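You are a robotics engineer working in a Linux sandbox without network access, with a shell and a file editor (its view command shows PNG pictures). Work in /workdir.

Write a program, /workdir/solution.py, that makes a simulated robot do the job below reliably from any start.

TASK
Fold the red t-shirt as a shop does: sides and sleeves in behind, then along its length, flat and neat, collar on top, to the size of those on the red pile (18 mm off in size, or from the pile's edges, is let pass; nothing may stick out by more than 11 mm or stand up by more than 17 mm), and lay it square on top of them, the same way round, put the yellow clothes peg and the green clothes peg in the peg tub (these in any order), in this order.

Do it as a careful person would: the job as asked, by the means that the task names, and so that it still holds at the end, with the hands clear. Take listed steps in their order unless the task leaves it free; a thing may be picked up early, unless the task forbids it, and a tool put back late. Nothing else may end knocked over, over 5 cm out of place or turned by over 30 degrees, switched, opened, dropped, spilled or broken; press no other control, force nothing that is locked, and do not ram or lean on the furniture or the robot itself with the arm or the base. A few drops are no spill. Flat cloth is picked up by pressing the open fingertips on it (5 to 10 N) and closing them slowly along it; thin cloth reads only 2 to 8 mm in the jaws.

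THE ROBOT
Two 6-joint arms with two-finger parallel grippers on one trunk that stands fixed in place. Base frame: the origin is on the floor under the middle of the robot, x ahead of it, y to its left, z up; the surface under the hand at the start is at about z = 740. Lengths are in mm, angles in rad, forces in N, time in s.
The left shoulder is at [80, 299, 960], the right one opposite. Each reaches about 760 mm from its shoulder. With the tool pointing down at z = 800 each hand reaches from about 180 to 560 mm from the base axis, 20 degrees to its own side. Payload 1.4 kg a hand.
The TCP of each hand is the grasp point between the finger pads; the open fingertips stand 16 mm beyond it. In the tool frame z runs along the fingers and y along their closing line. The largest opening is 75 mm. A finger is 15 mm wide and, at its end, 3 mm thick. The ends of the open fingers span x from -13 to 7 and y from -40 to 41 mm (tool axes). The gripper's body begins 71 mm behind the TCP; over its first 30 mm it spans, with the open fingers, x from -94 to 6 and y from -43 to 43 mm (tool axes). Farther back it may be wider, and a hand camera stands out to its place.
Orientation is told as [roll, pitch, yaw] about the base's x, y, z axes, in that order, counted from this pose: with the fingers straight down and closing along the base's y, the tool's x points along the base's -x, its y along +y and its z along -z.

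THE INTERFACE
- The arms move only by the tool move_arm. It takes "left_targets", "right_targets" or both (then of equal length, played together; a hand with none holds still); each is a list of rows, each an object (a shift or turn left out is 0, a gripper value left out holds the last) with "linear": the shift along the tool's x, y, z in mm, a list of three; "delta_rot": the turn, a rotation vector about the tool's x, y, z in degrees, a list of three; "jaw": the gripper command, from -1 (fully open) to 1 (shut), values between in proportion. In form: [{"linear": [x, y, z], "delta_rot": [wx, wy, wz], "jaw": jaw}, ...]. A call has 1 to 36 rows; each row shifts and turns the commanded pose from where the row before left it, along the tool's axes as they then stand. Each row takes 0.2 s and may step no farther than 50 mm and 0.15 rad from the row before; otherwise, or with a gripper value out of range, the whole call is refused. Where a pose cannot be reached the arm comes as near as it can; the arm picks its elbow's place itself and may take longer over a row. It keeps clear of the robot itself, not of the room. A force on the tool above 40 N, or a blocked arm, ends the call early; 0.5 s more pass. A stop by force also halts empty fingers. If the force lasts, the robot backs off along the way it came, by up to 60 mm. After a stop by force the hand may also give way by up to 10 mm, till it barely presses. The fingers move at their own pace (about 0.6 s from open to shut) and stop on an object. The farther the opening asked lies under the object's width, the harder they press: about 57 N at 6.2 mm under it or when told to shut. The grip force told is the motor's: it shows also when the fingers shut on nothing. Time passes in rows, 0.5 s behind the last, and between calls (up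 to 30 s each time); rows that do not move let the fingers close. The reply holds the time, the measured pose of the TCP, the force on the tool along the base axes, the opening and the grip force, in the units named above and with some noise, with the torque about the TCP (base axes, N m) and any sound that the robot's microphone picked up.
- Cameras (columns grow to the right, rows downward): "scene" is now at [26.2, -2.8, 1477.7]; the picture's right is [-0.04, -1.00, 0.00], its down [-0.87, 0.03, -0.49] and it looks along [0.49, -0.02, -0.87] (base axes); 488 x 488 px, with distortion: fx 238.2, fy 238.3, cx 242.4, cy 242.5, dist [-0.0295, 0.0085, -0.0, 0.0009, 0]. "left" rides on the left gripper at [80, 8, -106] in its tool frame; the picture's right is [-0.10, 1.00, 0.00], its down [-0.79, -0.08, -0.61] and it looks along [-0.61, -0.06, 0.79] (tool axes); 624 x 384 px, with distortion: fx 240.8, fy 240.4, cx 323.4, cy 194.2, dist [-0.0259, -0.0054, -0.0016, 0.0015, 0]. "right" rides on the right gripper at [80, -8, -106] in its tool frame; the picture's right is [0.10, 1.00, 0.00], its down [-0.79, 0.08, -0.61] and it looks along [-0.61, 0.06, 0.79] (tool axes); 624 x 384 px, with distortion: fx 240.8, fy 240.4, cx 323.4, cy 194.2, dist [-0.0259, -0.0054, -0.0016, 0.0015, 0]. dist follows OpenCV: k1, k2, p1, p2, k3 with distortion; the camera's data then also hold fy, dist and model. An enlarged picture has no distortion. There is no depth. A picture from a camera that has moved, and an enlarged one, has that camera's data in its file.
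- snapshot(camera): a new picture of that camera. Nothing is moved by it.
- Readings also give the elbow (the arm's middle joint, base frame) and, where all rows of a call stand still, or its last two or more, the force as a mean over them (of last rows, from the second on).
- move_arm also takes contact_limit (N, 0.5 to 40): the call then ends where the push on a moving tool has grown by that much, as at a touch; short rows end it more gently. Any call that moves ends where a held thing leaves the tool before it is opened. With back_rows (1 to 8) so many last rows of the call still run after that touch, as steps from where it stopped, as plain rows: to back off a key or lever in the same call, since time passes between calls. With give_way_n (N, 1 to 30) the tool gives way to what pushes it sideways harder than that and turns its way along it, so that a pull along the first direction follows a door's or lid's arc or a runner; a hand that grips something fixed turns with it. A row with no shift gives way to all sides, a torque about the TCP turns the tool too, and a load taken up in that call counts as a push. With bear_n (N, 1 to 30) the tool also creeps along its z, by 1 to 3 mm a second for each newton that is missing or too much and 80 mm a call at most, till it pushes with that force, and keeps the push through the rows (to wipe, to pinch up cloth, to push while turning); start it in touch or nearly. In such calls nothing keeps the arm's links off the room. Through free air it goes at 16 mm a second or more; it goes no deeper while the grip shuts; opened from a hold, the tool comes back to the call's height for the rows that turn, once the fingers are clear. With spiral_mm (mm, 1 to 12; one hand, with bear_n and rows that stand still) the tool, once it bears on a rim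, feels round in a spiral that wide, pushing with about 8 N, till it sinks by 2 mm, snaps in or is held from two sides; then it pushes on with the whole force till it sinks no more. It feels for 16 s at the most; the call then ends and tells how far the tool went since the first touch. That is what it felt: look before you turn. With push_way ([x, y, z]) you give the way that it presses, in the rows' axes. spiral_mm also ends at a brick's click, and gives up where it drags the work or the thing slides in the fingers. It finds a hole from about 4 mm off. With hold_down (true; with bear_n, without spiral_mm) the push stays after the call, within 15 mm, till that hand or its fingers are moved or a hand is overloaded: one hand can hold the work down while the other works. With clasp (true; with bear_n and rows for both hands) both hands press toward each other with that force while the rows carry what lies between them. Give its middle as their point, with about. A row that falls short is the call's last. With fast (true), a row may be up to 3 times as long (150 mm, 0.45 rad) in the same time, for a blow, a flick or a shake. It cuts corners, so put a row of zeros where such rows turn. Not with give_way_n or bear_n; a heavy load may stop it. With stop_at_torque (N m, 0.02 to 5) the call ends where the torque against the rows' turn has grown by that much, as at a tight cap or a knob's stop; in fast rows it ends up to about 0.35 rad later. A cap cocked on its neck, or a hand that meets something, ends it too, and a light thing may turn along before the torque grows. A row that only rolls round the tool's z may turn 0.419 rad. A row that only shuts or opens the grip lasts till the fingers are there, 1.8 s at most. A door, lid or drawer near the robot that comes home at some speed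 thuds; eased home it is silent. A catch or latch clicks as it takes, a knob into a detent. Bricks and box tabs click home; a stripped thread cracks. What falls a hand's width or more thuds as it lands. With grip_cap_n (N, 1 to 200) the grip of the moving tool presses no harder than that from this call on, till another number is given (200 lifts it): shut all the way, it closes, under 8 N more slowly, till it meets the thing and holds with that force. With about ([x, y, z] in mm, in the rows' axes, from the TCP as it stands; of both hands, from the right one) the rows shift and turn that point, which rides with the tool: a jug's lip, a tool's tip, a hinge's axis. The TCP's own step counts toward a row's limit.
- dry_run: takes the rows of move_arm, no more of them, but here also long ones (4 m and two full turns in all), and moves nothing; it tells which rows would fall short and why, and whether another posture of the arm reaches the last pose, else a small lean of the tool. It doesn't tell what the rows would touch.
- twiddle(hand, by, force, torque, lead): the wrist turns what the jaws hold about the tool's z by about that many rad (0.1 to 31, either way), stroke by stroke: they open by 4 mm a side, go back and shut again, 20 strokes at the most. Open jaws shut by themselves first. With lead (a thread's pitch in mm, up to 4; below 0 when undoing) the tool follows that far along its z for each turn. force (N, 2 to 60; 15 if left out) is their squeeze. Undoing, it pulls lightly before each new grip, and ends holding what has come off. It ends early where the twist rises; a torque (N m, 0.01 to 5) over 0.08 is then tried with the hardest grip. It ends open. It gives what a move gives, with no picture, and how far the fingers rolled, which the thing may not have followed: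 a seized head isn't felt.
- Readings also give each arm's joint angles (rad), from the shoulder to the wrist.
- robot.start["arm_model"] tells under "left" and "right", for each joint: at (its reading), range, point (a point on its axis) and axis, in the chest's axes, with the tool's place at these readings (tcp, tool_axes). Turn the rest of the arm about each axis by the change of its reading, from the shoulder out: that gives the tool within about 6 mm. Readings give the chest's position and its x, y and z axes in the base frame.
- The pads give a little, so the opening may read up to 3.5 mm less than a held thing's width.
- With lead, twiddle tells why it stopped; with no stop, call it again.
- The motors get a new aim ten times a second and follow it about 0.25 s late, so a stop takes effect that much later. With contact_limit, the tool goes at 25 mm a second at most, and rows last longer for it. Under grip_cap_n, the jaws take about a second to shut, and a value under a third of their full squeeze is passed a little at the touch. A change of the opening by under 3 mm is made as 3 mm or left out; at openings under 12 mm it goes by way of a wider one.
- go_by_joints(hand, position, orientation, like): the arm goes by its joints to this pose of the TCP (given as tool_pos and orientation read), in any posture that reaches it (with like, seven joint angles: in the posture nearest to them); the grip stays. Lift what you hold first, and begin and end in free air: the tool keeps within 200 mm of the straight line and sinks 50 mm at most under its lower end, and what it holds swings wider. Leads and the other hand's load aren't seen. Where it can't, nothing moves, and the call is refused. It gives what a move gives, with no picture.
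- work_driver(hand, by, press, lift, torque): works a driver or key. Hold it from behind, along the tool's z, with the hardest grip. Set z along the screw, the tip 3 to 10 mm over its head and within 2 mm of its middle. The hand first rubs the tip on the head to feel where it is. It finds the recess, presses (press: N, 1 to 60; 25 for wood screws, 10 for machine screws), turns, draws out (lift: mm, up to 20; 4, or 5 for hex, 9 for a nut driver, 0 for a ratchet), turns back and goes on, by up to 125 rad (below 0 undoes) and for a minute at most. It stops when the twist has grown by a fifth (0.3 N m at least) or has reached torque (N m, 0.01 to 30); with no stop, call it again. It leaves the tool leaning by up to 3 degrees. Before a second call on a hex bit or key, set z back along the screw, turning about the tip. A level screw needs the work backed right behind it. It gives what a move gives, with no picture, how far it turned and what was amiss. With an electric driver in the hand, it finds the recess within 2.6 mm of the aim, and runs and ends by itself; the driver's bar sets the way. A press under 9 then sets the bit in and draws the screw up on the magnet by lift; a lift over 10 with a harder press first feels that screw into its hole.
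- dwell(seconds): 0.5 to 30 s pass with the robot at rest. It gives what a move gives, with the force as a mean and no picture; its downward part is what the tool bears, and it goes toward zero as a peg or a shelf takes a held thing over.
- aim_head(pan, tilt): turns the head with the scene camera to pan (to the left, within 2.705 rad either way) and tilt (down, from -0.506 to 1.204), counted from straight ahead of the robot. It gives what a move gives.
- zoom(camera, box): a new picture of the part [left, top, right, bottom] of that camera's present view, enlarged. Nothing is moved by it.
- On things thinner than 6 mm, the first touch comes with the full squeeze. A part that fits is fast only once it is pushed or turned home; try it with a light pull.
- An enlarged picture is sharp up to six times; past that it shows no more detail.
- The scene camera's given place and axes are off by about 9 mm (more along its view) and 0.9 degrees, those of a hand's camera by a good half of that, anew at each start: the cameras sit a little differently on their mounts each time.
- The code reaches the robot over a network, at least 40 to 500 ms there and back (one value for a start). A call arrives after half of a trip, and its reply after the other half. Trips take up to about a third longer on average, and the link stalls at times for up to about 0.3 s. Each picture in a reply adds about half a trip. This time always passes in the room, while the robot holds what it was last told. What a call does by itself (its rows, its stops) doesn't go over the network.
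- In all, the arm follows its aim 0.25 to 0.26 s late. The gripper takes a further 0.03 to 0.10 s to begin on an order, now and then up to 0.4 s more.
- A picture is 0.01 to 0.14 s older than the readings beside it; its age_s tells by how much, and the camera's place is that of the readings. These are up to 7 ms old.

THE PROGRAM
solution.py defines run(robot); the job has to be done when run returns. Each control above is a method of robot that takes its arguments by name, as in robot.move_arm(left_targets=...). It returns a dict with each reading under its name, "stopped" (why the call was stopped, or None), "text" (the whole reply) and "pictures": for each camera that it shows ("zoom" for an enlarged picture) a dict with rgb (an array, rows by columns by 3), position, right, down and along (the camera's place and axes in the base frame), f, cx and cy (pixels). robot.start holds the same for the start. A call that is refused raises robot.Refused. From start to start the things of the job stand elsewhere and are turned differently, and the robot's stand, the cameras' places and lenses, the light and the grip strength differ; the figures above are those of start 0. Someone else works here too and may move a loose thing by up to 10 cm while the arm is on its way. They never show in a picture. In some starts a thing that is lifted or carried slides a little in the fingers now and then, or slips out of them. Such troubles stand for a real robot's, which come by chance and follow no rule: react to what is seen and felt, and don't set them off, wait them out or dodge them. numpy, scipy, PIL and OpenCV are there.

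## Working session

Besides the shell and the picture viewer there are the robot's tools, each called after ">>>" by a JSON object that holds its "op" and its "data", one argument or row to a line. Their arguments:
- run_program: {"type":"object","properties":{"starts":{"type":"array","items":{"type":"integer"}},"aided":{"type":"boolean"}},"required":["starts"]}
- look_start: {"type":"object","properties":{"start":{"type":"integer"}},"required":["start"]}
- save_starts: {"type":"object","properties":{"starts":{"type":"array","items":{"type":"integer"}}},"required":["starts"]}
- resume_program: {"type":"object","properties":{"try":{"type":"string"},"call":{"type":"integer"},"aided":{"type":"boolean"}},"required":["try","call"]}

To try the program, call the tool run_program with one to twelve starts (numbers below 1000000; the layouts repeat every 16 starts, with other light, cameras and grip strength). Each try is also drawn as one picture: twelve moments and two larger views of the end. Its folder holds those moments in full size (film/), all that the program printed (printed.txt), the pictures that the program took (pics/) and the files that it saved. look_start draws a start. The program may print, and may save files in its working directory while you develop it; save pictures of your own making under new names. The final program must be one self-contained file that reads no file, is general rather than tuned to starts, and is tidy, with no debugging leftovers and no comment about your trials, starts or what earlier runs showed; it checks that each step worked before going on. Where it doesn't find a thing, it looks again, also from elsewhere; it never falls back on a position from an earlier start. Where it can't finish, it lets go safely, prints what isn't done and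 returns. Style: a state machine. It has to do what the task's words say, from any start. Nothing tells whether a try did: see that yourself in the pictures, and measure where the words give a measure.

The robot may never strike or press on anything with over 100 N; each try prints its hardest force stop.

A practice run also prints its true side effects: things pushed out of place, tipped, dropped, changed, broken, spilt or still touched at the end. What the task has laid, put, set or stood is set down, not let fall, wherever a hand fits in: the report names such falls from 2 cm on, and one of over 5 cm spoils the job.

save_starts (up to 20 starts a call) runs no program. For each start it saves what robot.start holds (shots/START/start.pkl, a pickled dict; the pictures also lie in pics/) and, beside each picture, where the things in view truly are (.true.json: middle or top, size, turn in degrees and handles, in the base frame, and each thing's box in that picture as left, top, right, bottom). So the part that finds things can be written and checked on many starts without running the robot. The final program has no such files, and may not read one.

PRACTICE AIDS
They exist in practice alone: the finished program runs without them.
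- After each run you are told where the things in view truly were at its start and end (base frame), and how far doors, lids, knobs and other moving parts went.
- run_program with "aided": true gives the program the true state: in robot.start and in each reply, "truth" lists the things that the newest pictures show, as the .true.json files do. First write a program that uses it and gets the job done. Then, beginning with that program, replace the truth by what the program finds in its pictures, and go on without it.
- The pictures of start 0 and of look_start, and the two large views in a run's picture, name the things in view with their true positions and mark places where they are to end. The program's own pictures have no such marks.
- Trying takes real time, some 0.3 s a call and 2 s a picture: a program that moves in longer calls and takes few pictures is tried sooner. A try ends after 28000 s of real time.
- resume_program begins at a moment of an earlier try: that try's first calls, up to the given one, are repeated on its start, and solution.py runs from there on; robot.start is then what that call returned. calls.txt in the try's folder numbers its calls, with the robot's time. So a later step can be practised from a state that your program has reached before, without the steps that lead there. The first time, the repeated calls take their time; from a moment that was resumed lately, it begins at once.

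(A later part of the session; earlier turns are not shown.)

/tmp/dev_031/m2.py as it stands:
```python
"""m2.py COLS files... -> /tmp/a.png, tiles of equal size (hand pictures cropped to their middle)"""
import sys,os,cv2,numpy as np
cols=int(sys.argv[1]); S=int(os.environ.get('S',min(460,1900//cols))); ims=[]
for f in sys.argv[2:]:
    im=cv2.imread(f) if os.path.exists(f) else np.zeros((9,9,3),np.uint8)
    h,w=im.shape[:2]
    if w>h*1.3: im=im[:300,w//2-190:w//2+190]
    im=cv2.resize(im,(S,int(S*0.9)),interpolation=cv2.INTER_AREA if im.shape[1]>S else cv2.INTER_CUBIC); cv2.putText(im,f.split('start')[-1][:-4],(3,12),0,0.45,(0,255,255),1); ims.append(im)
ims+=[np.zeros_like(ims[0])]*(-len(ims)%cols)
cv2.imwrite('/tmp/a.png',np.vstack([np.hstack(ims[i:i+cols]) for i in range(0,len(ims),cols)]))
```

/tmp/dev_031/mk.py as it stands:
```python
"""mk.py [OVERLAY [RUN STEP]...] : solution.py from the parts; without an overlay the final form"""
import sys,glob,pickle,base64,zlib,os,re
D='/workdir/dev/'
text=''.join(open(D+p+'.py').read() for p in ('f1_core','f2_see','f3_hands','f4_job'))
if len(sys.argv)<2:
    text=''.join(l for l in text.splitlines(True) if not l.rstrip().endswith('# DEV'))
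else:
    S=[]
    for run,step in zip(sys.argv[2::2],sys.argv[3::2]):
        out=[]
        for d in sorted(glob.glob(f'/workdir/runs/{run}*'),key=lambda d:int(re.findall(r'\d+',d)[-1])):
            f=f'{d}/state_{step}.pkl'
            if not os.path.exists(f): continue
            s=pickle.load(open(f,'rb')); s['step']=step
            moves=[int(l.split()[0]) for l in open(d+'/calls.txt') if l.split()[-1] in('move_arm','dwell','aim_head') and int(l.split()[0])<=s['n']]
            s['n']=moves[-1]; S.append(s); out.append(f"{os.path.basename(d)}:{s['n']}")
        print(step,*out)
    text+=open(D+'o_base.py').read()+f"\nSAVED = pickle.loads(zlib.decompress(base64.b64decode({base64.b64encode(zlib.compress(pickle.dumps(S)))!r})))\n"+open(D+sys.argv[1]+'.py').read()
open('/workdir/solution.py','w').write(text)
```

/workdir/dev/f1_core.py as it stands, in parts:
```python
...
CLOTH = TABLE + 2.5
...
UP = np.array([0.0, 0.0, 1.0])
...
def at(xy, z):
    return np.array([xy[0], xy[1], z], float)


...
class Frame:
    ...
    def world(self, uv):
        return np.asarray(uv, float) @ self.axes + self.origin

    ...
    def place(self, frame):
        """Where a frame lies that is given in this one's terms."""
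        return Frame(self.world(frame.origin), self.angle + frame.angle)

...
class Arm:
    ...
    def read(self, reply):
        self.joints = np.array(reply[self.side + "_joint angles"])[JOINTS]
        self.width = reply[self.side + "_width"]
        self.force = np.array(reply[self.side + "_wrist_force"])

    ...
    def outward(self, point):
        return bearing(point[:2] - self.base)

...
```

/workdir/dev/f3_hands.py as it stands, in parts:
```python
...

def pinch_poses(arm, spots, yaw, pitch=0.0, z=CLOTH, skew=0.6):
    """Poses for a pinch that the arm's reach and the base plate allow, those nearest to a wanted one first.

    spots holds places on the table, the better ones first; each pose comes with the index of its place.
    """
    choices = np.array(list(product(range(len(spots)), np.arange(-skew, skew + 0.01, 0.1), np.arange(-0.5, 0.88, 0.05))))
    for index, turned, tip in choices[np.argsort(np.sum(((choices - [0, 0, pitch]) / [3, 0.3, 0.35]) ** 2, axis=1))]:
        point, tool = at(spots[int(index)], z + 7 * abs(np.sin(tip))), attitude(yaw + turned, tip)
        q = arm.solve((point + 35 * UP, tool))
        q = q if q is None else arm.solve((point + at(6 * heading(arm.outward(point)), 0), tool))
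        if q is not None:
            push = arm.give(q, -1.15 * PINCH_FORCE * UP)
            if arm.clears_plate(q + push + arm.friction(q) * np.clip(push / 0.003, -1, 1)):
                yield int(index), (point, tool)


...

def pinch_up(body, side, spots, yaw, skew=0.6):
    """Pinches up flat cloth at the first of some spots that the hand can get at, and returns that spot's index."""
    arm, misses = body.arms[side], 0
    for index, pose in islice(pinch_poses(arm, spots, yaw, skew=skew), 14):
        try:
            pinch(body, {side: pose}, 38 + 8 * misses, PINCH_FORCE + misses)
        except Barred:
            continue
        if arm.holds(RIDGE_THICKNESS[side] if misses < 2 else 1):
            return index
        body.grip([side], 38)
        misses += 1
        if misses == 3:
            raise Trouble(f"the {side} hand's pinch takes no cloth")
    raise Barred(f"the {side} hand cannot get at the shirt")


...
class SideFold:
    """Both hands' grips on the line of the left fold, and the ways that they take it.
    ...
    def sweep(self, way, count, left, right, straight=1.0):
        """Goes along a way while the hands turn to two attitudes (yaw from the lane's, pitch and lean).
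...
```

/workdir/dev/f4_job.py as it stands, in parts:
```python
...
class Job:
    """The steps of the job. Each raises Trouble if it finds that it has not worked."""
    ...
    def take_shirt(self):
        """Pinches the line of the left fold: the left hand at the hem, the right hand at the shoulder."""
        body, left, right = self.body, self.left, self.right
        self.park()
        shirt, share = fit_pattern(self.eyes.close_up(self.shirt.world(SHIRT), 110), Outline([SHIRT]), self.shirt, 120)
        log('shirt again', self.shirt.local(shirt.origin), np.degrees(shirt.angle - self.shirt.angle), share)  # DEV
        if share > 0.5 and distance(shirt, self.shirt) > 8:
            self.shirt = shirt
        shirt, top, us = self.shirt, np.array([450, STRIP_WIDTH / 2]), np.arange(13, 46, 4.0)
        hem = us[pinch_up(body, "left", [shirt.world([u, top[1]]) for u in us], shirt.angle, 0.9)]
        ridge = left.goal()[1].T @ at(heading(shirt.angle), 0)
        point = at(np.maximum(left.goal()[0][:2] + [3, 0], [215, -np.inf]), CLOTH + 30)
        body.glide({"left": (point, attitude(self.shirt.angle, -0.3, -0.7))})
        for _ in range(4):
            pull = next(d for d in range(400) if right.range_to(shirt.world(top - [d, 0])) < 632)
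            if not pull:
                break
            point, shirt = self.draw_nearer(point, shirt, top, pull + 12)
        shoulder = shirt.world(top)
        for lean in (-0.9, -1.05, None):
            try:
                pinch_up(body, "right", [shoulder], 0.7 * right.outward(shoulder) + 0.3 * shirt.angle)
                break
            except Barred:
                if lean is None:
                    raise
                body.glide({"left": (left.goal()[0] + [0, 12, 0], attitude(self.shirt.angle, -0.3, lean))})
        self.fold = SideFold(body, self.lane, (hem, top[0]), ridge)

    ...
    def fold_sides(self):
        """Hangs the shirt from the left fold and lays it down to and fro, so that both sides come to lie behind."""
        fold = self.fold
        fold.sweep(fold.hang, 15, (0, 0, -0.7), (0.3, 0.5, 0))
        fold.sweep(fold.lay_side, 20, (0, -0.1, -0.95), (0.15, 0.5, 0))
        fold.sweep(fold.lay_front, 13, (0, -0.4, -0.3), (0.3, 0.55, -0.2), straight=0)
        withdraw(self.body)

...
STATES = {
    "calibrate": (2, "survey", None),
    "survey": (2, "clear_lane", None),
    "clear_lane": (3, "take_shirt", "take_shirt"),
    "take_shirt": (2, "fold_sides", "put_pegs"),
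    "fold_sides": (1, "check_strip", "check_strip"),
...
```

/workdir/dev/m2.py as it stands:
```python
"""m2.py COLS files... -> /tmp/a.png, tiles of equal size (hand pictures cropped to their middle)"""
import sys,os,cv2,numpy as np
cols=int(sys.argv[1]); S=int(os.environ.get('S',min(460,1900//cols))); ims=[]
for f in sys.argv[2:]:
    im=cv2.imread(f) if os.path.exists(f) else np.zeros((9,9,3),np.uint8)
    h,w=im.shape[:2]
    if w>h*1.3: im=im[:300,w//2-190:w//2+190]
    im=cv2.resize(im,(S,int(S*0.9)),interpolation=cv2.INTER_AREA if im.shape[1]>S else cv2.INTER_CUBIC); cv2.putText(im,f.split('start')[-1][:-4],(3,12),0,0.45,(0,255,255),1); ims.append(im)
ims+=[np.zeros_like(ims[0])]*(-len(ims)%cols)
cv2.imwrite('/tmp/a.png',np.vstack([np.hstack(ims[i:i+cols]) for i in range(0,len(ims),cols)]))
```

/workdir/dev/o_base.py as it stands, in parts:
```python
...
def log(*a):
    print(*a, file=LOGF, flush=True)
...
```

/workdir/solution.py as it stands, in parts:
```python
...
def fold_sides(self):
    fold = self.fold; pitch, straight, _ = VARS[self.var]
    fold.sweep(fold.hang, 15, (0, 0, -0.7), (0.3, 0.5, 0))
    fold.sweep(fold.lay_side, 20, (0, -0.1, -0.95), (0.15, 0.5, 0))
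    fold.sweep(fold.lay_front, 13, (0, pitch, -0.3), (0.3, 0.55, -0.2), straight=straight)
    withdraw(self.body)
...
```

```bash
cd /workdir/dev; python3 - <<'E'
p='f3_hands.py'; s=open(p).read()
a=s.index('def pinch_poses('); b=s.index('        point, tool = at(spots[int(index)]')
s=s[:a]+'''def pinch_poses(arm, spots, yaw, skews):
    """Poses for a pinch that the arm's reach and the base plate allow, the most upright and least turned first.

    spots holds places on the table, the better ones first, and skews how far the hand may be turned at each.
    Each pose comes with the index of its place.
    """
    choices = np.array([(index, *angles) for index, most in enumerate(skews)
                        for angles in product(np.arange(-most, most + 0.01, 0.1), np.arange(-0.5, 0.88, 0.05))])
    for index, turned, tip in choices[np.argsort(np.sum((choices / [3, 0.3, 0.35]) ** 2, axis=1))]:
'''+s[b:]
s=s.replace("at(spots[int(index)], z + 7 * abs(np.sin(tip)))","at(spots[int(index)], CLOTH + 7 * abs(np.sin(tip)))")
s=s.replace("def pinch_up(body, side, spots, yaw, skew=0.6):","def pinch_up(body, side, spots, yaw, skews):")
s=s.replace("pinch_poses(arm, spots, yaw, skew=skew)","pinch_poses(arm, spots, yaw, skews)")
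open(p,'w').write(s)
p='f4_job.py'; s=open(p).read()
s=s.replace('''        hem = us[pinch_up(body, "left", [shirt.world([u, top[1]]) for u in us], shirt.angle, 0.9)]
''','''        skews = np.where(us < 15, 0.2, 0.9)   # close to the hem, a turned hand would set one finger beside the cloth
        hem = us[pinch_up(body, "left", [shirt.world([u, top[1]]) for u in us], shirt.angle, skews)]
''')
s=s.replace('''0.7 * right.outward(shoulder) + 0.3 * shirt.angle)''','''0.7 * right.outward(shoulder) + 0.3 * shirt.angle, [0.6])''')
s=s.replace('''        fold = self.fold
        fold.sweep(fold.hang''','''        fold = self.fold
        pitch = np.interp(fold.ridge[2], [0, 0.22], [-0.4, -0.05])   # tipped far from its pinch, the hand twists the hem
        fold.sweep(fold.hang''')
s=s.replace("fold.sweep(fold.lay_front, 13, (0, -0.4, -0.3)","fold.sweep(fold.lay_front, 13, (0, pitch, -0.3)")
open(p,'w').write(s)
E
grep -n "pinch_poses\|pinch_up" f*.py
cat > o_hem.py <<'E'

FS = {236.6: 0, 250.1: 1, 216.9: 0, 215.0: 1, 201.7: 0, 192.1: 1, 252.8: 0, 258.3: 1}
def setup(job):
    f = job.body.robot.start['pictures']['scene']['f']; job.var = FS.get(round(f, 1), 0) if job.lay == 5 else 0
    import os
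    job.var = int(os.environ.get('VAR', job.var)); log('VARIANT', job.var); print('variant', job.var)
STATES['check_strip'] = (1, None, None)
def drooped(way, share):
    def f(self, t):
        c, d, n = way(self, t); k = 14.0 * JOB[0].var * share(t)
        return c - k / 2 * UP, d + k / self.span * UP, n
    return f
SideFold.lay_side = drooped(SideFold.lay_side, lambda t: t)
SideFold.lay_front = drooped(SideFold.lay_front, lambda t: max(0, 1 - t / 0.6))
_fold = Job.fold_sides
def fold_sides(self): log('RIDGE', self.fold.ridge * 100); _fold(self)
Job.fold_sides = fold_sides
E
python3 mk.py o_hem; for v in 0 1; do VAR=$v LIM=15 timeout 500 python3 t_fake.py 5 4 2>&1 | tail -8; grep -E "RIDGE|pinch " /tmp/f/log.txt; done
```

```text
f3_hands.py:29:def pinch_poses(arm, spots, yaw, skews):
f3_hands.py:64:def pinch_up(body, side, spots, yaw, skews):
f3_hands.py:67:    for index, pose in islice(pinch_poses(arm, spots, yaw, skews), 14):
f4_job.py:154:        hem = us[pinch_up(body, "left", [shirt.world([u, top[1]]) for u in us], shirt.angle, skews)]
f4_job.py:166:                pinch_up(body, "right", [shoulder], 0.7 * right.outward(shoulder) + 0.3 * shirt.angle, [0.6])
5
variant 0
   gap 14 left cam plate 6 16 pinch:1012 pinch_up:1022 take_shirt:1472
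t 74.60000000000042 undone ['green', 'shirt', 'yellow']
4
variant 0
t 58.00000000000024 undone ['green', 'shirt', 'yellow']
pinch left [ 296.6 -178.4  744.2] [-24.6  14.3]
pinch right [ 669.4 -189.6  746.2] [ 6.7 31.5]
RIDGE [-89.2  38.9  22.8]
pinch left [ 251.  -191.   743.5] [28.6 -8.6]
pinch right [ 670.  -191.   746.5] [ 7.1 34.4]
RIDGE [-86.8 -47.9 -13.1]
5
variant 1
   gap 14 left cam plate 6 16 pinch:1012 pinch_up:1022 take_shirt:1472
t 74.60000000000042 undone ['green', 'yellow', 'shirt']
4
variant 1
t 58.00000000000024 undone ['green', 'yellow', 'shirt']
pinch left [ 296.6 -178.4  744.2] [-24.6  14.3]
pinch right [ 669.4 -189.6  746.2] [ 6.7 31.5]
RIDGE [-89.2  38.9  22.8]
pinch left [ 251.  -191.   743.5] [28.6 -8.6]
pinch right [ 670.  -191.   746.5] [ 7.1 34.4]
RIDGE [-86.8 -47.9 -13.1]
```

>>> {"op": "run_program", "data": {
  "starts": [5,21,37,53,69,85,229,261,196,132,148,212],
  "aided": true
}}

```text
start 5: the program ran to its end; ended at 178 s after 148 calls; force stops 0; side effects: none; picture: runs/047_start5/film.png
truly, at the start (base frame, mm): red t-shirt middle [524.0, -289.0, 742.0], its own corners (two of the hem, then the upper outer ends) [[270.0, -99.0, 742.0], [259.0, -464.0, 743.0], [642.0, -567.0, 743.0], [659.0, -19.0, 742.0]], the middle of its top edge [748.0, -296.0, 742.0], 100% lying open; yellow clothes peg middle [337.0, 168.0, 748.0], turned -113.0 degrees; tub top [535.0, 90.0, 744.0], turned -90.0 degrees; green clothes peg middle [391.0, 12.0, 748.0], turned 108.0 degrees; peg tub middle [535.0, 90.0, 760.0], turned -90.0 degrees
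truly, at the end (base frame, mm): red t-shirt middle [509.0, -114.0, 747.0], its own corners (two of the hem, then the upper outer ends) [[253.0, -42.0, 742.0], [252.0, -157.0, 742.0], [638.0, -58.0, 741.0], [624.0, -178.0, 745.0]], the middle of its top edge [725.0, -121.0, 742.0], 53% lying open; yellow clothes peg middle [337.0, 168.0, 748.0], turned -113.0 degrees; tub top [535.0, 90.0, 744.0], turned -90.0 degrees; green clothes peg middle [390.0, 51.0, 748.0], turned 179.0 degrees; folded red t-shirt middle [457.0, -684.0, 771.0], turned -110.0 degrees; folded red t-shirt middle [452.0, -689.0, 750.0], turned -113.0 degrees; peg tub middle [535.0, 90.0, 760.0], turned -90.0 degrees
variant 0
t 178.1 undone ['shirt', 'green', 'yellow']

start 21: the program ran to its end; ended at 238 s after 155 calls; force stops 0; side effects: none; picture: runs/047_start21/film.png
truly, at the start (base frame, mm): red t-shirt middle [524.0, -289.0, 742.0], its own corners (two of the hem, then the upper outer ends) [[270.0, -99.0, 742.0], [259.0, -464.0, 743.0], [642.0, -567.0, 743.0], [659.0, -19.0, 742.0]], the middle of its top edge [748.0, -296.0, 742.0], 100% lying open; yellow clothes peg middle [337.0, 168.0, 748.0], turned -113.0 degrees; tub top [535.0, 90.0, 744.0], turned -90.0 degrees; green clothes peg middle [391.0, 12.0, 748.0], turned 108.0 degrees; peg tub middle [535.0, 90.0, 760.0], turned -90.0 degrees
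truly, at the end (base frame, mm): red t-shirt middle [510.0, -112.0, 747.0], its own corners (two of the hem, then the upper outer ends) [[255.0, -25.0, 742.0], [253.0, -135.0, 742.0], [640.0, -68.0, 741.0], [633.0, -164.0, 745.0]], the middle of its top edge [725.0, -122.0, 742.0], 54% lying open; yellow clothes peg middle [337.0, 168.0, 748.0], turned -113.0 degrees; tub top [535.0, 90.0, 744.0], turned -90.0 degrees; green clothes peg middle [389.0, 50.0, 748.0], turned 179.0 degrees; folded red t-shirt middle [457.0, -684.0, 771.0], turned -110.0 degrees; folded red t-shirt middle [452.0, -689.0, 750.0], turned -113.0 degrees; peg tub middle [535.0, 90.0, 760.0], turned -90.0 degrees
variant 1
t 237.3 undone ['green', 'shirt', 'yellow']

start 37: the program ran to its end; ended at 189 s after 148 calls; force stops 0; side effects: none; picture: runs/047_start37/film.png
truly, at the start (base frame, mm): red t-shirt middle [524.0, -289.0, 742.0], its own corners (two of the hem, then the upper outer ends) [[270.0, -99.0, 742.0], [259.0, -464.0, 743.0], [642.0, -567.0, 743.0], [659.0, -19.0, 742.0]], the middle of its top edge [748.0, -296.0, 742.0], 100% lying open; yellow clothes peg middle [337.0, 168.0, 748.0], turned -113.0 degrees; tub top [535.0, 90.0, 744.0], turned -90.0 degrees; green clothes peg middle [391.0, 12.0, 748.0], turned 108.0 degrees; peg tub middle [535.0, 90.0, 760.0], turned -90.0 degrees
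truly, at the end (base frame, mm): red t-shirt middle [512.0, -115.0, 747.0], its own corners (two of the hem, then the upper outer ends) [[258.0, -35.0, 742.0], [253.0, -145.0, 742.0], [638.0, -71.0, 741.0], [638.0, -158.0, 745.0]], the middle of its top edge [728.0, -137.0, 742.0], 56% lying open; yellow clothes peg middle [337.0, 168.0, 748.0], turned -113.0 degrees; tub top [535.0, 90.0, 744.0], turned -90.0 degrees; green clothes peg middle [392.0, 51.0, 748.0], turned 179.0 degrees; folded red t-shirt middle [457.0, -684.0, 771.0], turned -110.0 degrees; folded red t-shirt middle [452.0, -689.0, 750.0], turned -113.0 degrees; peg tub middle [535.0, 90.0, 760.0], turned -90.0 degrees
variant 0
t 188.4 undone ['shirt', 'yellow', 'green']

start 53: the program ran to its end; ended at 196 s after 148 calls; force stops 0; side effects: none; picture: runs/047_start53/film.png
truly, at the start (base frame, mm): red t-shirt middle [524.0, -289.0, 742.0], its own corners (two of the hem, then the upper outer ends) [[270.0, -99.0, 742.0], [259.0, -464.0, 743.0], [642.0, -567.0, 743.0], [659.0, -19.0, 742.0]], the middle of its top edge [748.0, -296.0, 742.0], 100% lying open; yellow clothes peg middle [337.0, 168.0, 748.0], turned -113.0 degrees; tub top [535.0, 90.0, 744.0], turned -90.0 degrees; green clothes peg middle [391.0, 12.0, 748.0], turned 108.0 degrees; peg tub middle [535.0, 90.0, 760.0], turned -90.0 degrees
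truly, at the end (base frame, mm): red t-shirt middle [508.0, -119.0, 747.0], its own corners (two of the hem, then the upper outer ends) [[250.0, -41.0, 742.0], [254.0, -152.0, 742.0], [642.0, -86.0, 741.0], [622.0, -175.0, 745.0]], the middle of its top edge [724.0, -125.0, 742.0], 56% lying open; yellow clothes peg middle [337.0, 168.0, 748.0], turned -113.0 degrees; tub top [535.0, 90.0, 744.0], turned -90.0 degrees; green clothes peg middle [383.0, 49.0, 748.0], turned 178.0 degrees; folded red t-shirt middle [457.0, -684.0, 771.0], turned -110.0 degrees; folded red t-shirt middle [452.0, -689.0, 750.0], turned -113.0 degrees; peg tub middle [535.0, 90.0, 760.0], turned -90.0 degrees
variant 1
t 196.1 undone ['green', 'shirt', 'yellow']

start 69: the program ran to its end; ended at 178 s after 148 calls; force stops 0; side effects: none; picture: runs/047_start69/film.png
truly, at the start (base frame, mm): red t-shirt middle [524.0, -289.0, 742.0], its own corners (two of the hem, then the upper outer ends) [[270.0, -99.0, 742.0], [259.0, -464.0, 743.0], [642.0, -567.0, 743.0], [659.0, -19.0, 742.0]], the middle of its top edge [748.0, -296.0, 742.0], 100% lying open; yellow clothes peg middle [337.0, 168.0, 748.0], turned -113.0 degrees; tub top [535.0, 90.0, 744.0], turned -90.0 degrees; green clothes peg middle [391.0, 12.0, 748.0], turned 108.0 degrees; peg tub middle [535.0, 90.0, 760.0], turned -90.0 degrees
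truly, at the end (base frame, mm): red t-shirt middle [508.0, -120.0, 747.0], its own corners (two of the hem, then the upper outer ends) [[313.0, 50.0, 742.0], [243.0, -160.0, 741.0], [627.0, -74.0, 741.0], [625.0, -180.0, 745.0]], the middle of its top edge [724.0, -138.0, 742.0], 55% lying open; yellow clothes peg middle [337.0, 168.0, 748.0], turned -113.0 degrees; tub top [535.0, 90.0, 744.0], turned -90.0 degrees; green clothes peg middle [389.0, 51.0, 748.0], turned 178.0 degrees; folded red t-shirt middle [457.0, -684.0, 771.0], turned -110.0 degrees; folded red t-shirt middle [452.0, -689.0, 750.0], turned -113.0 degrees; peg tub middle [535.0, 90.0, 760.0], turned -90.0 degrees
variant 0
t 177.8 undone ['shirt', 'green', 'yellow']

start 85: the program ran to its end; ended at 209 s after 148 calls; force stops 0; side effects: none; picture: runs/047_start85/film.png
truly, at the start (base frame, mm): red t-shirt middle [524.0, -289.0, 742.0], its own corners (two of the hem, then the upper outer ends) [[270.0, -99.0, 742.0], [259.0, -464.0, 743.0], [642.0, -567.0, 743.0], [659.0, -19.0, 742.0]], the middle of its top edge [748.0, -296.0, 742.0], 100% lying open; yellow clothes peg middle [337.0, 168.0, 748.0], turned -113.0 degrees; tub top [535.0, 90.0, 744.0], turned -90.0 degrees; green clothes peg middle [391.0, 12.0, 748.0], turned 108.0 degrees; peg tub middle [535.0, 90.0, 760.0], turned -90.0 degrees
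truly, at the end (base frame, mm): red t-shirt middle [512.0, -119.0, 746.0], its own corners (two of the hem, then the upper outer ends) [[314.0, 41.0, 742.0], [249.0, -147.0, 742.0], [634.0, -74.0, 741.0], [629.0, -191.0, 745.0]], the middle of its top edge [728.0, -132.0, 742.0], 55% lying open; yellow clothes peg middle [337.0, 168.0, 748.0], turned -113.0 degrees; tub top [535.0, 90.0, 744.0], turned -90.0 degrees; green clothes peg middle [392.0, 48.0, 748.0], turned 180.0 degrees; folded red t-shirt middle [457.0, -684.0, 771.0], turned -110.0 degrees; folded red t-shirt middle [452.0, -689.0, 750.0], turned -113.0 degrees; peg tub middle [535.0, 90.0, 760.0], turned -90.0 degrees
variant 1
t 209.1 undone ['shirt', 'green', 'yellow']

start 229: the program ran to its end; ended at 162 s after 148 calls; force stops 0; side effects: none; picture: runs/047_start229/film.png
truly, at the start (base frame, mm): red t-shirt middle [524.0, -289.0, 742.0], its own corners (two of the hem, then the upper outer ends) [[270.0, -99.0, 742.0], [259.0, -464.0, 743.0], [642.0, -567.0, 743.0], [659.0, -19.0, 742.0]], the middle of its top edge [748.0, -296.0, 742.0], 100% lying open; yellow clothes peg middle [337.0, 168.0, 748.0], turned -113.0 degrees; tub top [535.0, 90.0, 744.0], turned -90.0 degrees; green clothes peg middle [391.0, 12.0, 748.0], turned 108.0 degrees; peg tub middle [535.0, 90.0, 760.0], turned -90.0 degrees
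truly, at the end (base frame, mm): red t-shirt middle [508.0, -119.0, 747.0], its own corners (two of the hem, then the upper outer ends) [[255.0, -44.0, 742.0], [248.0, -151.0, 741.0], [630.0, -89.0, 741.0], [626.0, -159.0, 746.0]], the middle of its top edge [723.0, -125.0, 742.0], 57% lying open; yellow clothes peg middle [337.0, 168.0, 748.0], turned -113.0 degrees; tub top [535.0, 90.0, 744.0], turned -90.0 degrees; green clothes peg middle [394.0, 45.0, 748.0], turned 177.0 degrees; folded red t-shirt middle [457.0, -684.0, 771.0], turned -110.0 degrees; folded red t-shirt middle [452.0, -689.0, 750.0], turned -113.0 degrees; peg tub middle [535.0, 90.0, 760.0], turned -90.0 degrees
variant 0
t 161.8 undone ['shirt', 'yellow', 'green']

start 261: the program ran to its end; ended at 174 s after 148 calls; force stops 0; side effects: none; picture: runs/047_start261/film.png
truly, at the start (base frame, mm): red t-shirt middle [524.0, -289.0, 742.0], its own corners (two of the hem, then the upper outer ends) [[270.0, -99.0, 742.0], [259.0, -464.0, 743.0], [642.0, -567.0, 743.0], [659.0, -19.0, 742.0]], the middle of its top edge [748.0, -296.0, 742.0], 100% lying open; yellow clothes peg middle [337.0, 168.0, 748.0], turned -113.0 degrees; tub top [535.0, 90.0, 744.0], turned -90.0 degrees; green clothes peg middle [391.0, 12.0, 748.0], turned 108.0 degrees; peg tub middle [535.0, 90.0, 760.0], turned -90.0 degrees
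truly, at the end (base frame, mm): red t-shirt middle [509.0, -115.0, 747.0], its own corners (two of the hem, then the upper outer ends) [[252.0, -45.0, 742.0], [255.0, -131.0, 742.0], [641.0, -82.0, 741.0], [628.0, -174.0, 746.0]], the middle of its top edge [725.0, -129.0, 742.0], 54% lying open; yellow clothes peg middle [337.0, 168.0, 748.0], turned -113.0 degrees; tub top [535.0, 90.0, 744.0], turned -90.0 degrees; green clothes peg middle [391.0, 51.0, 748.0], turned 178.0 degrees; folded red t-shirt middle [457.0, -684.0, 771.0], turned -110.0 degrees; folded red t-shirt middle [452.0, -689.0, 750.0], turned -113.0 degrees; peg tub middle [535.0, 90.0, 760.0], turned -90.0 degrees
variant 1
t 173.7 undone ['shirt', 'yellow', 'green']

start 196: the program ran to its end; ended at 151 s after 132 calls; force stops 0; side effects: none; picture: runs/047_start196/film.png
truly, at the start (base frame, mm): red t-shirt middle [494.0, -295.0, 742.0], its own corners (two of the hem, then the upper outer ends) [[234.0, -113.0, 742.0], [234.0, -477.0, 743.0], [621.0, -569.0, 743.0], [621.0, -21.0, 743.0]], the middle of its top edge [718.0, -295.0, 742.0], 100% lying open; yellow clothes peg middle [322.0, 144.0, 748.0], turned -77.0 degrees; tub top [485.0, 90.0, 744.0], turned -90.0 degrees; green clothes peg middle [310.0, 54.0, 748.0], turned -146.0 degrees; peg tub middle [485.0, 90.0, 760.0], turned -90.0 degrees
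truly, at the end (base frame, mm): red t-shirt middle [456.0, -114.0, 748.0], its own corners (two of the hem, then the upper outer ends) [[211.0, -40.0, 742.0], [219.0, -191.0, 741.0], [575.0, -64.0, 741.0], [589.0, -175.0, 755.0]], the middle of its top edge [673.0, -100.0, 742.0], 52% lying open; yellow clothes peg middle [322.0, 144.0, 748.0], turned -77.0 degrees; tub top [485.0, 90.0, 744.0], turned -90.0 degrees; green clothes peg middle [310.0, 54.0, 748.0], turned -146.0 degrees; folded red t-shirt middle [370.0, -723.0, 771.0], turned -92.0 degrees; folded red t-shirt middle [367.0, -733.0, 750.0], turned -95.0 degrees; peg tub middle [485.0, 90.0, 760.0], turned -90.0 degrees
variant 0
t 151.0 undone ['yellow', 'green', 'shirt']

start 132: the program ran to its end; ended at 158 s after 125 calls; force stops 0; side effects: none; picture: runs/047_start132/film.png
truly, at the start (base frame, mm): red t-shirt middle [494.0, -295.0, 742.0], its own corners (two of the hem, then the upper outer ends) [[234.0, -113.0, 742.0], [234.0, -477.0, 743.0], [621.0, -569.0, 743.0], [621.0, -21.0, 743.0]], the middle of its top edge [718.0, -295.0, 742.0], 100% lying open; yellow clothes peg middle [322.0, 144.0, 748.0], turned -77.0 degrees; tub top [485.0, 90.0, 744.0], turned -90.0 degrees; green clothes peg middle [310.0, 54.0, 748.0], turned -146.0 degrees; peg tub middle [485.0, 90.0, 760.0], turned -90.0 degrees
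truly, at the end (base frame, mm): red t-shirt middle [480.0, -128.0, 749.0], its own corners (two of the hem, then the upper outer ends) [[231.0, -95.0, 742.0], [262.0, -114.0, 742.0], [591.0, -87.0, 741.0], [601.0, -173.0, 748.0]], the middle of its top edge [689.0, -98.0, 742.0], 53% lying open; yellow clothes peg middle [322.0, 144.0, 748.0], turned -77.0 degrees; tub top [485.0, 90.0, 744.0], turned -90.0 degrees; green clothes peg middle [310.0, 54.0, 748.0], turned -146.0 degrees; folded red t-shirt middle [370.0, -723.0, 771.0], turned -92.0 degrees; folded red t-shirt middle [367.0, -733.0, 750.0], turned -95.0 degrees; peg tub middle [485.0, 90.0, 760.0], turned -90.0 degrees
variant 0
t 158.3 undone ['yellow', 'shirt', 'green']

start 148: the program ran to its end; ended at 150 s after 135 calls; force stops 0; side effects: none; picture: runs/047_start148/film.png
truly, at the start (base frame, mm): red t-shirt middle [494.0, -295.0, 742.0], its own corners (two of the hem, then the upper outer ends) [[234.0, -113.0, 742.0], [234.0, -477.0, 743.0], [621.0, -569.0, 743.0], [621.0, -21.0, 743.0]], the middle of its top edge [718.0, -295.0, 742.0], 100% lying open; yellow clothes peg middle [322.0, 144.0, 748.0], turned -77.0 degrees; tub top [485.0, 90.0, 744.0], turned -90.0 degrees; green clothes peg middle [310.0, 54.0, 748.0], turned -146.0 degrees; peg tub middle [485.0, 90.0, 760.0], turned -90.0 degrees
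truly, at the end (base frame, mm): red t-shirt middle [455.0, -114.0, 747.0], its own corners (two of the hem, then the upper outer ends) [[209.0, -56.0, 742.0], [211.0, -195.0, 741.0], [565.0, -54.0, 741.0], [594.0, -174.0, 755.0]], the middle of its top edge [668.0, -100.0, 742.0], 52% lying open; yellow clothes peg middle [322.0, 144.0, 748.0], turned -77.0 degrees; tub top [485.0, 90.0, 744.0], turned -90.0 degrees; green clothes peg middle [310.0, 54.0, 748.0], turned -146.0 degrees; folded red t-shirt middle [370.0, -723.0, 771.0], turned -92.0 degrees; folded red t-shirt middle [367.0, -733.0, 750.0], turned -95.0 degrees; peg tub middle [485.0, 90.0, 760.0], turned -90.0 degrees
variant 0
t 150.0 undone ['yellow', 'green', 'shirt']

start 212: the program ran to its end; ended at 185 s after 132 calls; force stops 0; side effects: none; picture: runs/047_start212/film.png
truly, at the start (base frame, mm): red t-shirt middle [494.0, -295.0, 742.0], its own corners (two of the hem, then the upper outer ends) [[234.0, -113.0, 742.0], [234.0, -477.0, 743.0], [621.0, -569.0, 743.0], [621.0, -21.0, 743.0]], the middle of its top edge [718.0, -295.0, 742.0], 100% lying open; yellow clothes peg middle [322.0, 144.0, 748.0], turned -77.0 degrees; tub top [485.0, 90.0, 744.0], turned -90.0 degrees; green clothes peg middle [310.0, 54.0, 748.0], turned -146.0 degrees; peg tub middle [485.0, 90.0, 760.0], turned -90.0 degrees
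truly, at the end (base frame, mm): red t-shirt middle [458.0, -121.0, 747.0], its own corners (two of the hem, then the upper outer ends) [[204.0, -67.0, 742.0], [217.0, -179.0, 741.0], [574.0, -93.0, 741.0], [589.0, -176.0, 746.0]], the middle of its top edge [677.0, -96.0, 742.0], 55% lying open; yellow clothes peg middle [322.0, 144.0, 748.0], turned -77.0 degrees; tub top [485.0, 90.0, 744.0], turned -90.0 degrees; green clothes peg middle [310.0, 54.0, 748.0], turned -146.0 degrees; folded red t-shirt middle [370.0, -723.0, 771.0], turned -92.0 degrees; folded red t-shirt middle [367.0, -733.0, 750.0], turned -95.0 degrees; peg tub middle [485.0, 90.0, 760.0], turned -90.0 degrees
variant 0
t 184.4 undone ['shirt', 'yellow', 'green']
```

```bash
cd /workdir/dev; R=../runs/047_start; for s in 5 37 69 229 21 53 85 261 196 132 148 212; do echo $s $(grep -E "VARIANT|barred|strip widths|_strip scene" $R$s/log.txt | cut -c1-190 | tr '\n' ' '); grep -E "pinch (left|right)|closed (left|right)" $R$s/log.txt | cut -c1-48| tr '\n' ' '; echo; done; python3 m2.py 4 $(for s in 5 37 69 229 21 53 85 261 196 132 148 212; do ls $R$s/v*_strip.jpg; done)
```

```text
5 VARIANT 0 seen v08_strip scene [274.3 -98.6] -5.2 top_z 763.0 neck [470, 13, 742] own [[-7, 52, 742], [2, -62, 742], [378, 68, 741], [374, -53, 745]] strip widths [214.7 189.2] length 487.8287002426684 489.0 edges [ 98.9 -100.6]
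pinch left [ 310.7 -182.5  744.6] [-19.3  17.2] closed left [-0.7  1.4  1.2] 2.9 [-1.2  1.5  9.4 pinch right [ 662.9 -166.1  746.2] [ 9.9 31.5] closed right [-2.9 -2.4 -2.9] 2.9 [1.6 0.2 9.5] 
37 VARIANT 0 seen v08_strip scene [ 273.8 -101.6] -4.7 top_z 764.0 neck [471, -2, 742] own [[-6, 62, 742], [-2, -48, 742], [376, 56, 741], [382, -30, 745]] strip widths [222.3 209.1] length 487.4966647274749 487.7358442415385 edges [ 107.3 -107.3]
pinch left [ 299.1 -182.2  744.2] [-24.8  14.3] closed left [-2.4  5.3  0.8] 2.9 [-0.3  2.5  9.2 pinch right [ 665.  -162.6  746.5] [10.1 34.4] closed right [-5.4 -0.6 -2.7] 2.6 [-1.8 -0.7  9. 
69 VARIANT 0 seen v08_strip scene [ 273.6 -105.3] -5.3 top_z 767.0 neck [468, 5, 742] own [[42, 155, 742], [-9, -60, 741], [366, 60, 741], [373, -45, 745]] strip widths [214.2 195.9] length 484.9338755528717 489.0 edges [ 100.9 -103.4]
pinch left [ 304.8 -182.7  744.6] [-24.8  17.2] closed left [-6.2  0.4  0.3] 4.2 [-0.3  0.4  8.9 pinch right [ 666.4 -164.5  746.5] [ 9.9 34.4] closed right [-4.6 -2.7 -1.5] 4.0 [-6.2 -2.6  7. 
229 VARIANT 0 seen v08_strip scene [ 273.1 -100.2] -6.0 top_z 767.0 neck [466, 19, 742] own [[-8, 51, 742], [-4, -56, 741], [370, 45, 741], [373, -25, 746]] strip widths [224.3 209.1] length 485.1711626381506 488.59571883448587 edges [ 107.4 -109. ]
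pinch left [ 299.8 -182.4  744.2] [-24.8  14.3] closed left [-2.6 -0.5  1.8] 4.9 [-0.2 -0.3  8.3 pinch right [ 661.2 -163.   746.2] [10.2 31.5] closed right [-4.3 -0.7 -3. ] 3.1 [0.4 0.2 8. ] 
21 VARIANT 1 seen v08_strip scene [274.3 -99.9] -4.8 top_z 770.0 neck [467, 9, 742] own [[-9, 69, 742], [-2, -41, 742], [378, 56, 741], [379, -40, 745]] strip widths [217.1 200. ] length 486.1850877451239 486.1850877451239 edges [ 102.7 -104.5]
pinch left [ 308.  -184.   744.6] [-19.2  17.2] closed left [-13.    2.5   1.4] 0.3 [-2.1  4.5   pinch left [ 304.  -183.9  744.6] [-25.   17.2] closed left [-2.8 -1.2  0.5] 3.1 [-1.9  4.1 10.2 pinch right [ 662.5 -164.2  746.2] [10.3 31.5] closed right [-4.6 -1.  -2.5] 4.5 [2.9 0.1 9.7] 
53 VARIANT 1 seen v08_strip scene [ 272.7 -104.1] -5.7 top_z 765.0 neck [466, 15, 742] own [[-13, 58, 742], [1, -52, 742], [381, 47, 741], [369, -43, 745]] strip widths [215.6 207.7] length 486.8083055530621 487.14324116126284 edges [ 105.2 -108. ]
pinch left [ 298.4 -182.4  744.2] [-25.4  14.3] closed left [-3.2  1.2  1.4] 3.8 [ 1.3 -3.6  9.7 pinch right [ 665.7 -168.1  746.5] [ 9.5 34.4] closed right [-4.5 -1.5 -1.3] 2.9 [-4.3 -1.2  7. 
85 VARIANT 1 seen v08_strip scene [ 275.3 -103.3] -5.2 top_z 766.0 neck [469, 10, 742] own [[41, 145, 742], [-7, -48, 742], [370, 60, 741], [376, -57, 745]] strip widths [210.4 201.1] length 485.633516734212 486.5129260115302 edges [ 101.9 -104. ]
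pinch left [ 299.9 -181.8  744.2] [-24.6  14.3] closed left [-1.2 -4.1  2.3] 3.1 [-1.6  2.6  7.2 pinch right [ 661.1 -165.6  746.2] [10.  31.5] closed right [-3.6 -1.5 -2.6] 2.8 [-2.3  0.5  8. 
261 VARIANT 1 seen v08_strip scene [268.2 -96.5] -5.9 top_z 766.0 neck [472, 11, 742] own [[-7, 49, 742], [4, -37, 742], [383, 50, 741], [379, -43, 746]] strip widths [207.3 208. ] length 490.7397791090671 490.60000022435 edges [ 104.4 -104.7]
pinch left [ 297.8 -180.7  744.2] [-24.9  14.3] closed left [-1.5 -1.7  1.7] 3.0 [-0.1  1.  10.1 pinch right [ 665.4 -162.8  746.5] [ 9.8 34.4] closed right [-3.  -1.1 -3. ] 4.6 [-1.9 -1.1  8. 
196 VARIANT 0 seen v06_strip scene [ 197.1 -128.5] 0.5 top_z 768.0 neck [474, 11, 742] own [[15, 87, 742], [18, -64, 741], [378, 50, 741], [388, -61, 755]] strip widths [184.6 205.5] length 497.1052957574388 489.0 edges [ 98.1 -101. ]
pinch left [ 247.1 -193.4  743.2] [32.9 -5.7] closed left [-1.6  2.   2.3] 1.9 [-0.6 -0.1  9.5 pinch left [ 247.1 -193.4  743.5] [32.9 -8.6] closed left [-0.1  0.1  2.7] 4.2 [ 0.6  0.2 11.2 pinch right [ 679.9 -204.9  746.5] [ 5.7 34.4] closed right [-6.9  0.5 -4.5] 2.7 [ 0.4 -0.4  8. 
132 VARIANT 0 seen v06_strip scene [ 208.6 -126.2] -1.1 top_z 778.0 neck [479, 23, 742] own [[21, 29, 742], [52, 10, 742], [381, 35, 741], [390, -51, 748]] strip widths [198.6 211.8] length 497.0773331304286 489.36816719493584 edges [ 102. -106.3]
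pinch left [ 247.6 -194.   743.2] [32.8 -5.7] closed left [-3.2  0.9  2. ] 2.7 [ 1.3 -3.3 10.4 pinch right [ 680.4 -205.7  746.5] [ 5.6 34.4] closed right [-5.8 -1.6 -3.7] 4.2 [-5.7 -1.1  7. 
148 VARIANT 0 seen v07_strip scene [ 199.1 -132.8] 1.2 top_z 768.0 neck [467, 9, 742] own [[11, 76, 742], [6, -63, 741], [366, 60, 741], [389, -61, 755]] strip widths [191.6 199.2] length 481.9642041096499 482.50243359930664 edges [ 98.1 -100.8]
pinch left [ 246.2 -192.4  743.2] [32.6 -5.7] closed left [-3.   1.4  2.2] 2.3 [-0.4  0.1 10.1 pinch left [ 246.2 -192.4  743.5] [32.6 -8.6] closed left [-0.   1.8  1.9] 3.5 [-1.   2.4 11.6 pinch right [ 679.  -205.7  746.5] [ 5.5 34.4] closed right [-6.4 -1.4 -5.9] 3.9 [-4.9 -1.8  6. 
212 VARIANT 0 seen v06_strip scene [ 198.2 -130.5] -0.3 top_z 766.0 neck [478, 24, 742] own [[6, 63, 742], [16, -49, 741], [375, 29, 741], [388, -54, 746]] strip widths [183.6 226.1] length 498.0496190901858 489.0 edges [ 103. -107.2]
pinch left [ 247.9 -192.6  743.2] [32.8 -5.7] closed left [-2.7  1.5  2.1] 2.5 [-0.2 -1.   8.6 pinch left [ 247.9 -192.6  743.5] [32.8 -8.6] closed left [-0.7  1.9  1.8] 4.2 [-1.4  1.7 10.  pinch right [ 680.8 -204.3  746.5] [ 5.7 34.4] closed right [-6.3 -0.8 -5.7] 3.2 [ 1.3 -0.5  9. 
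```

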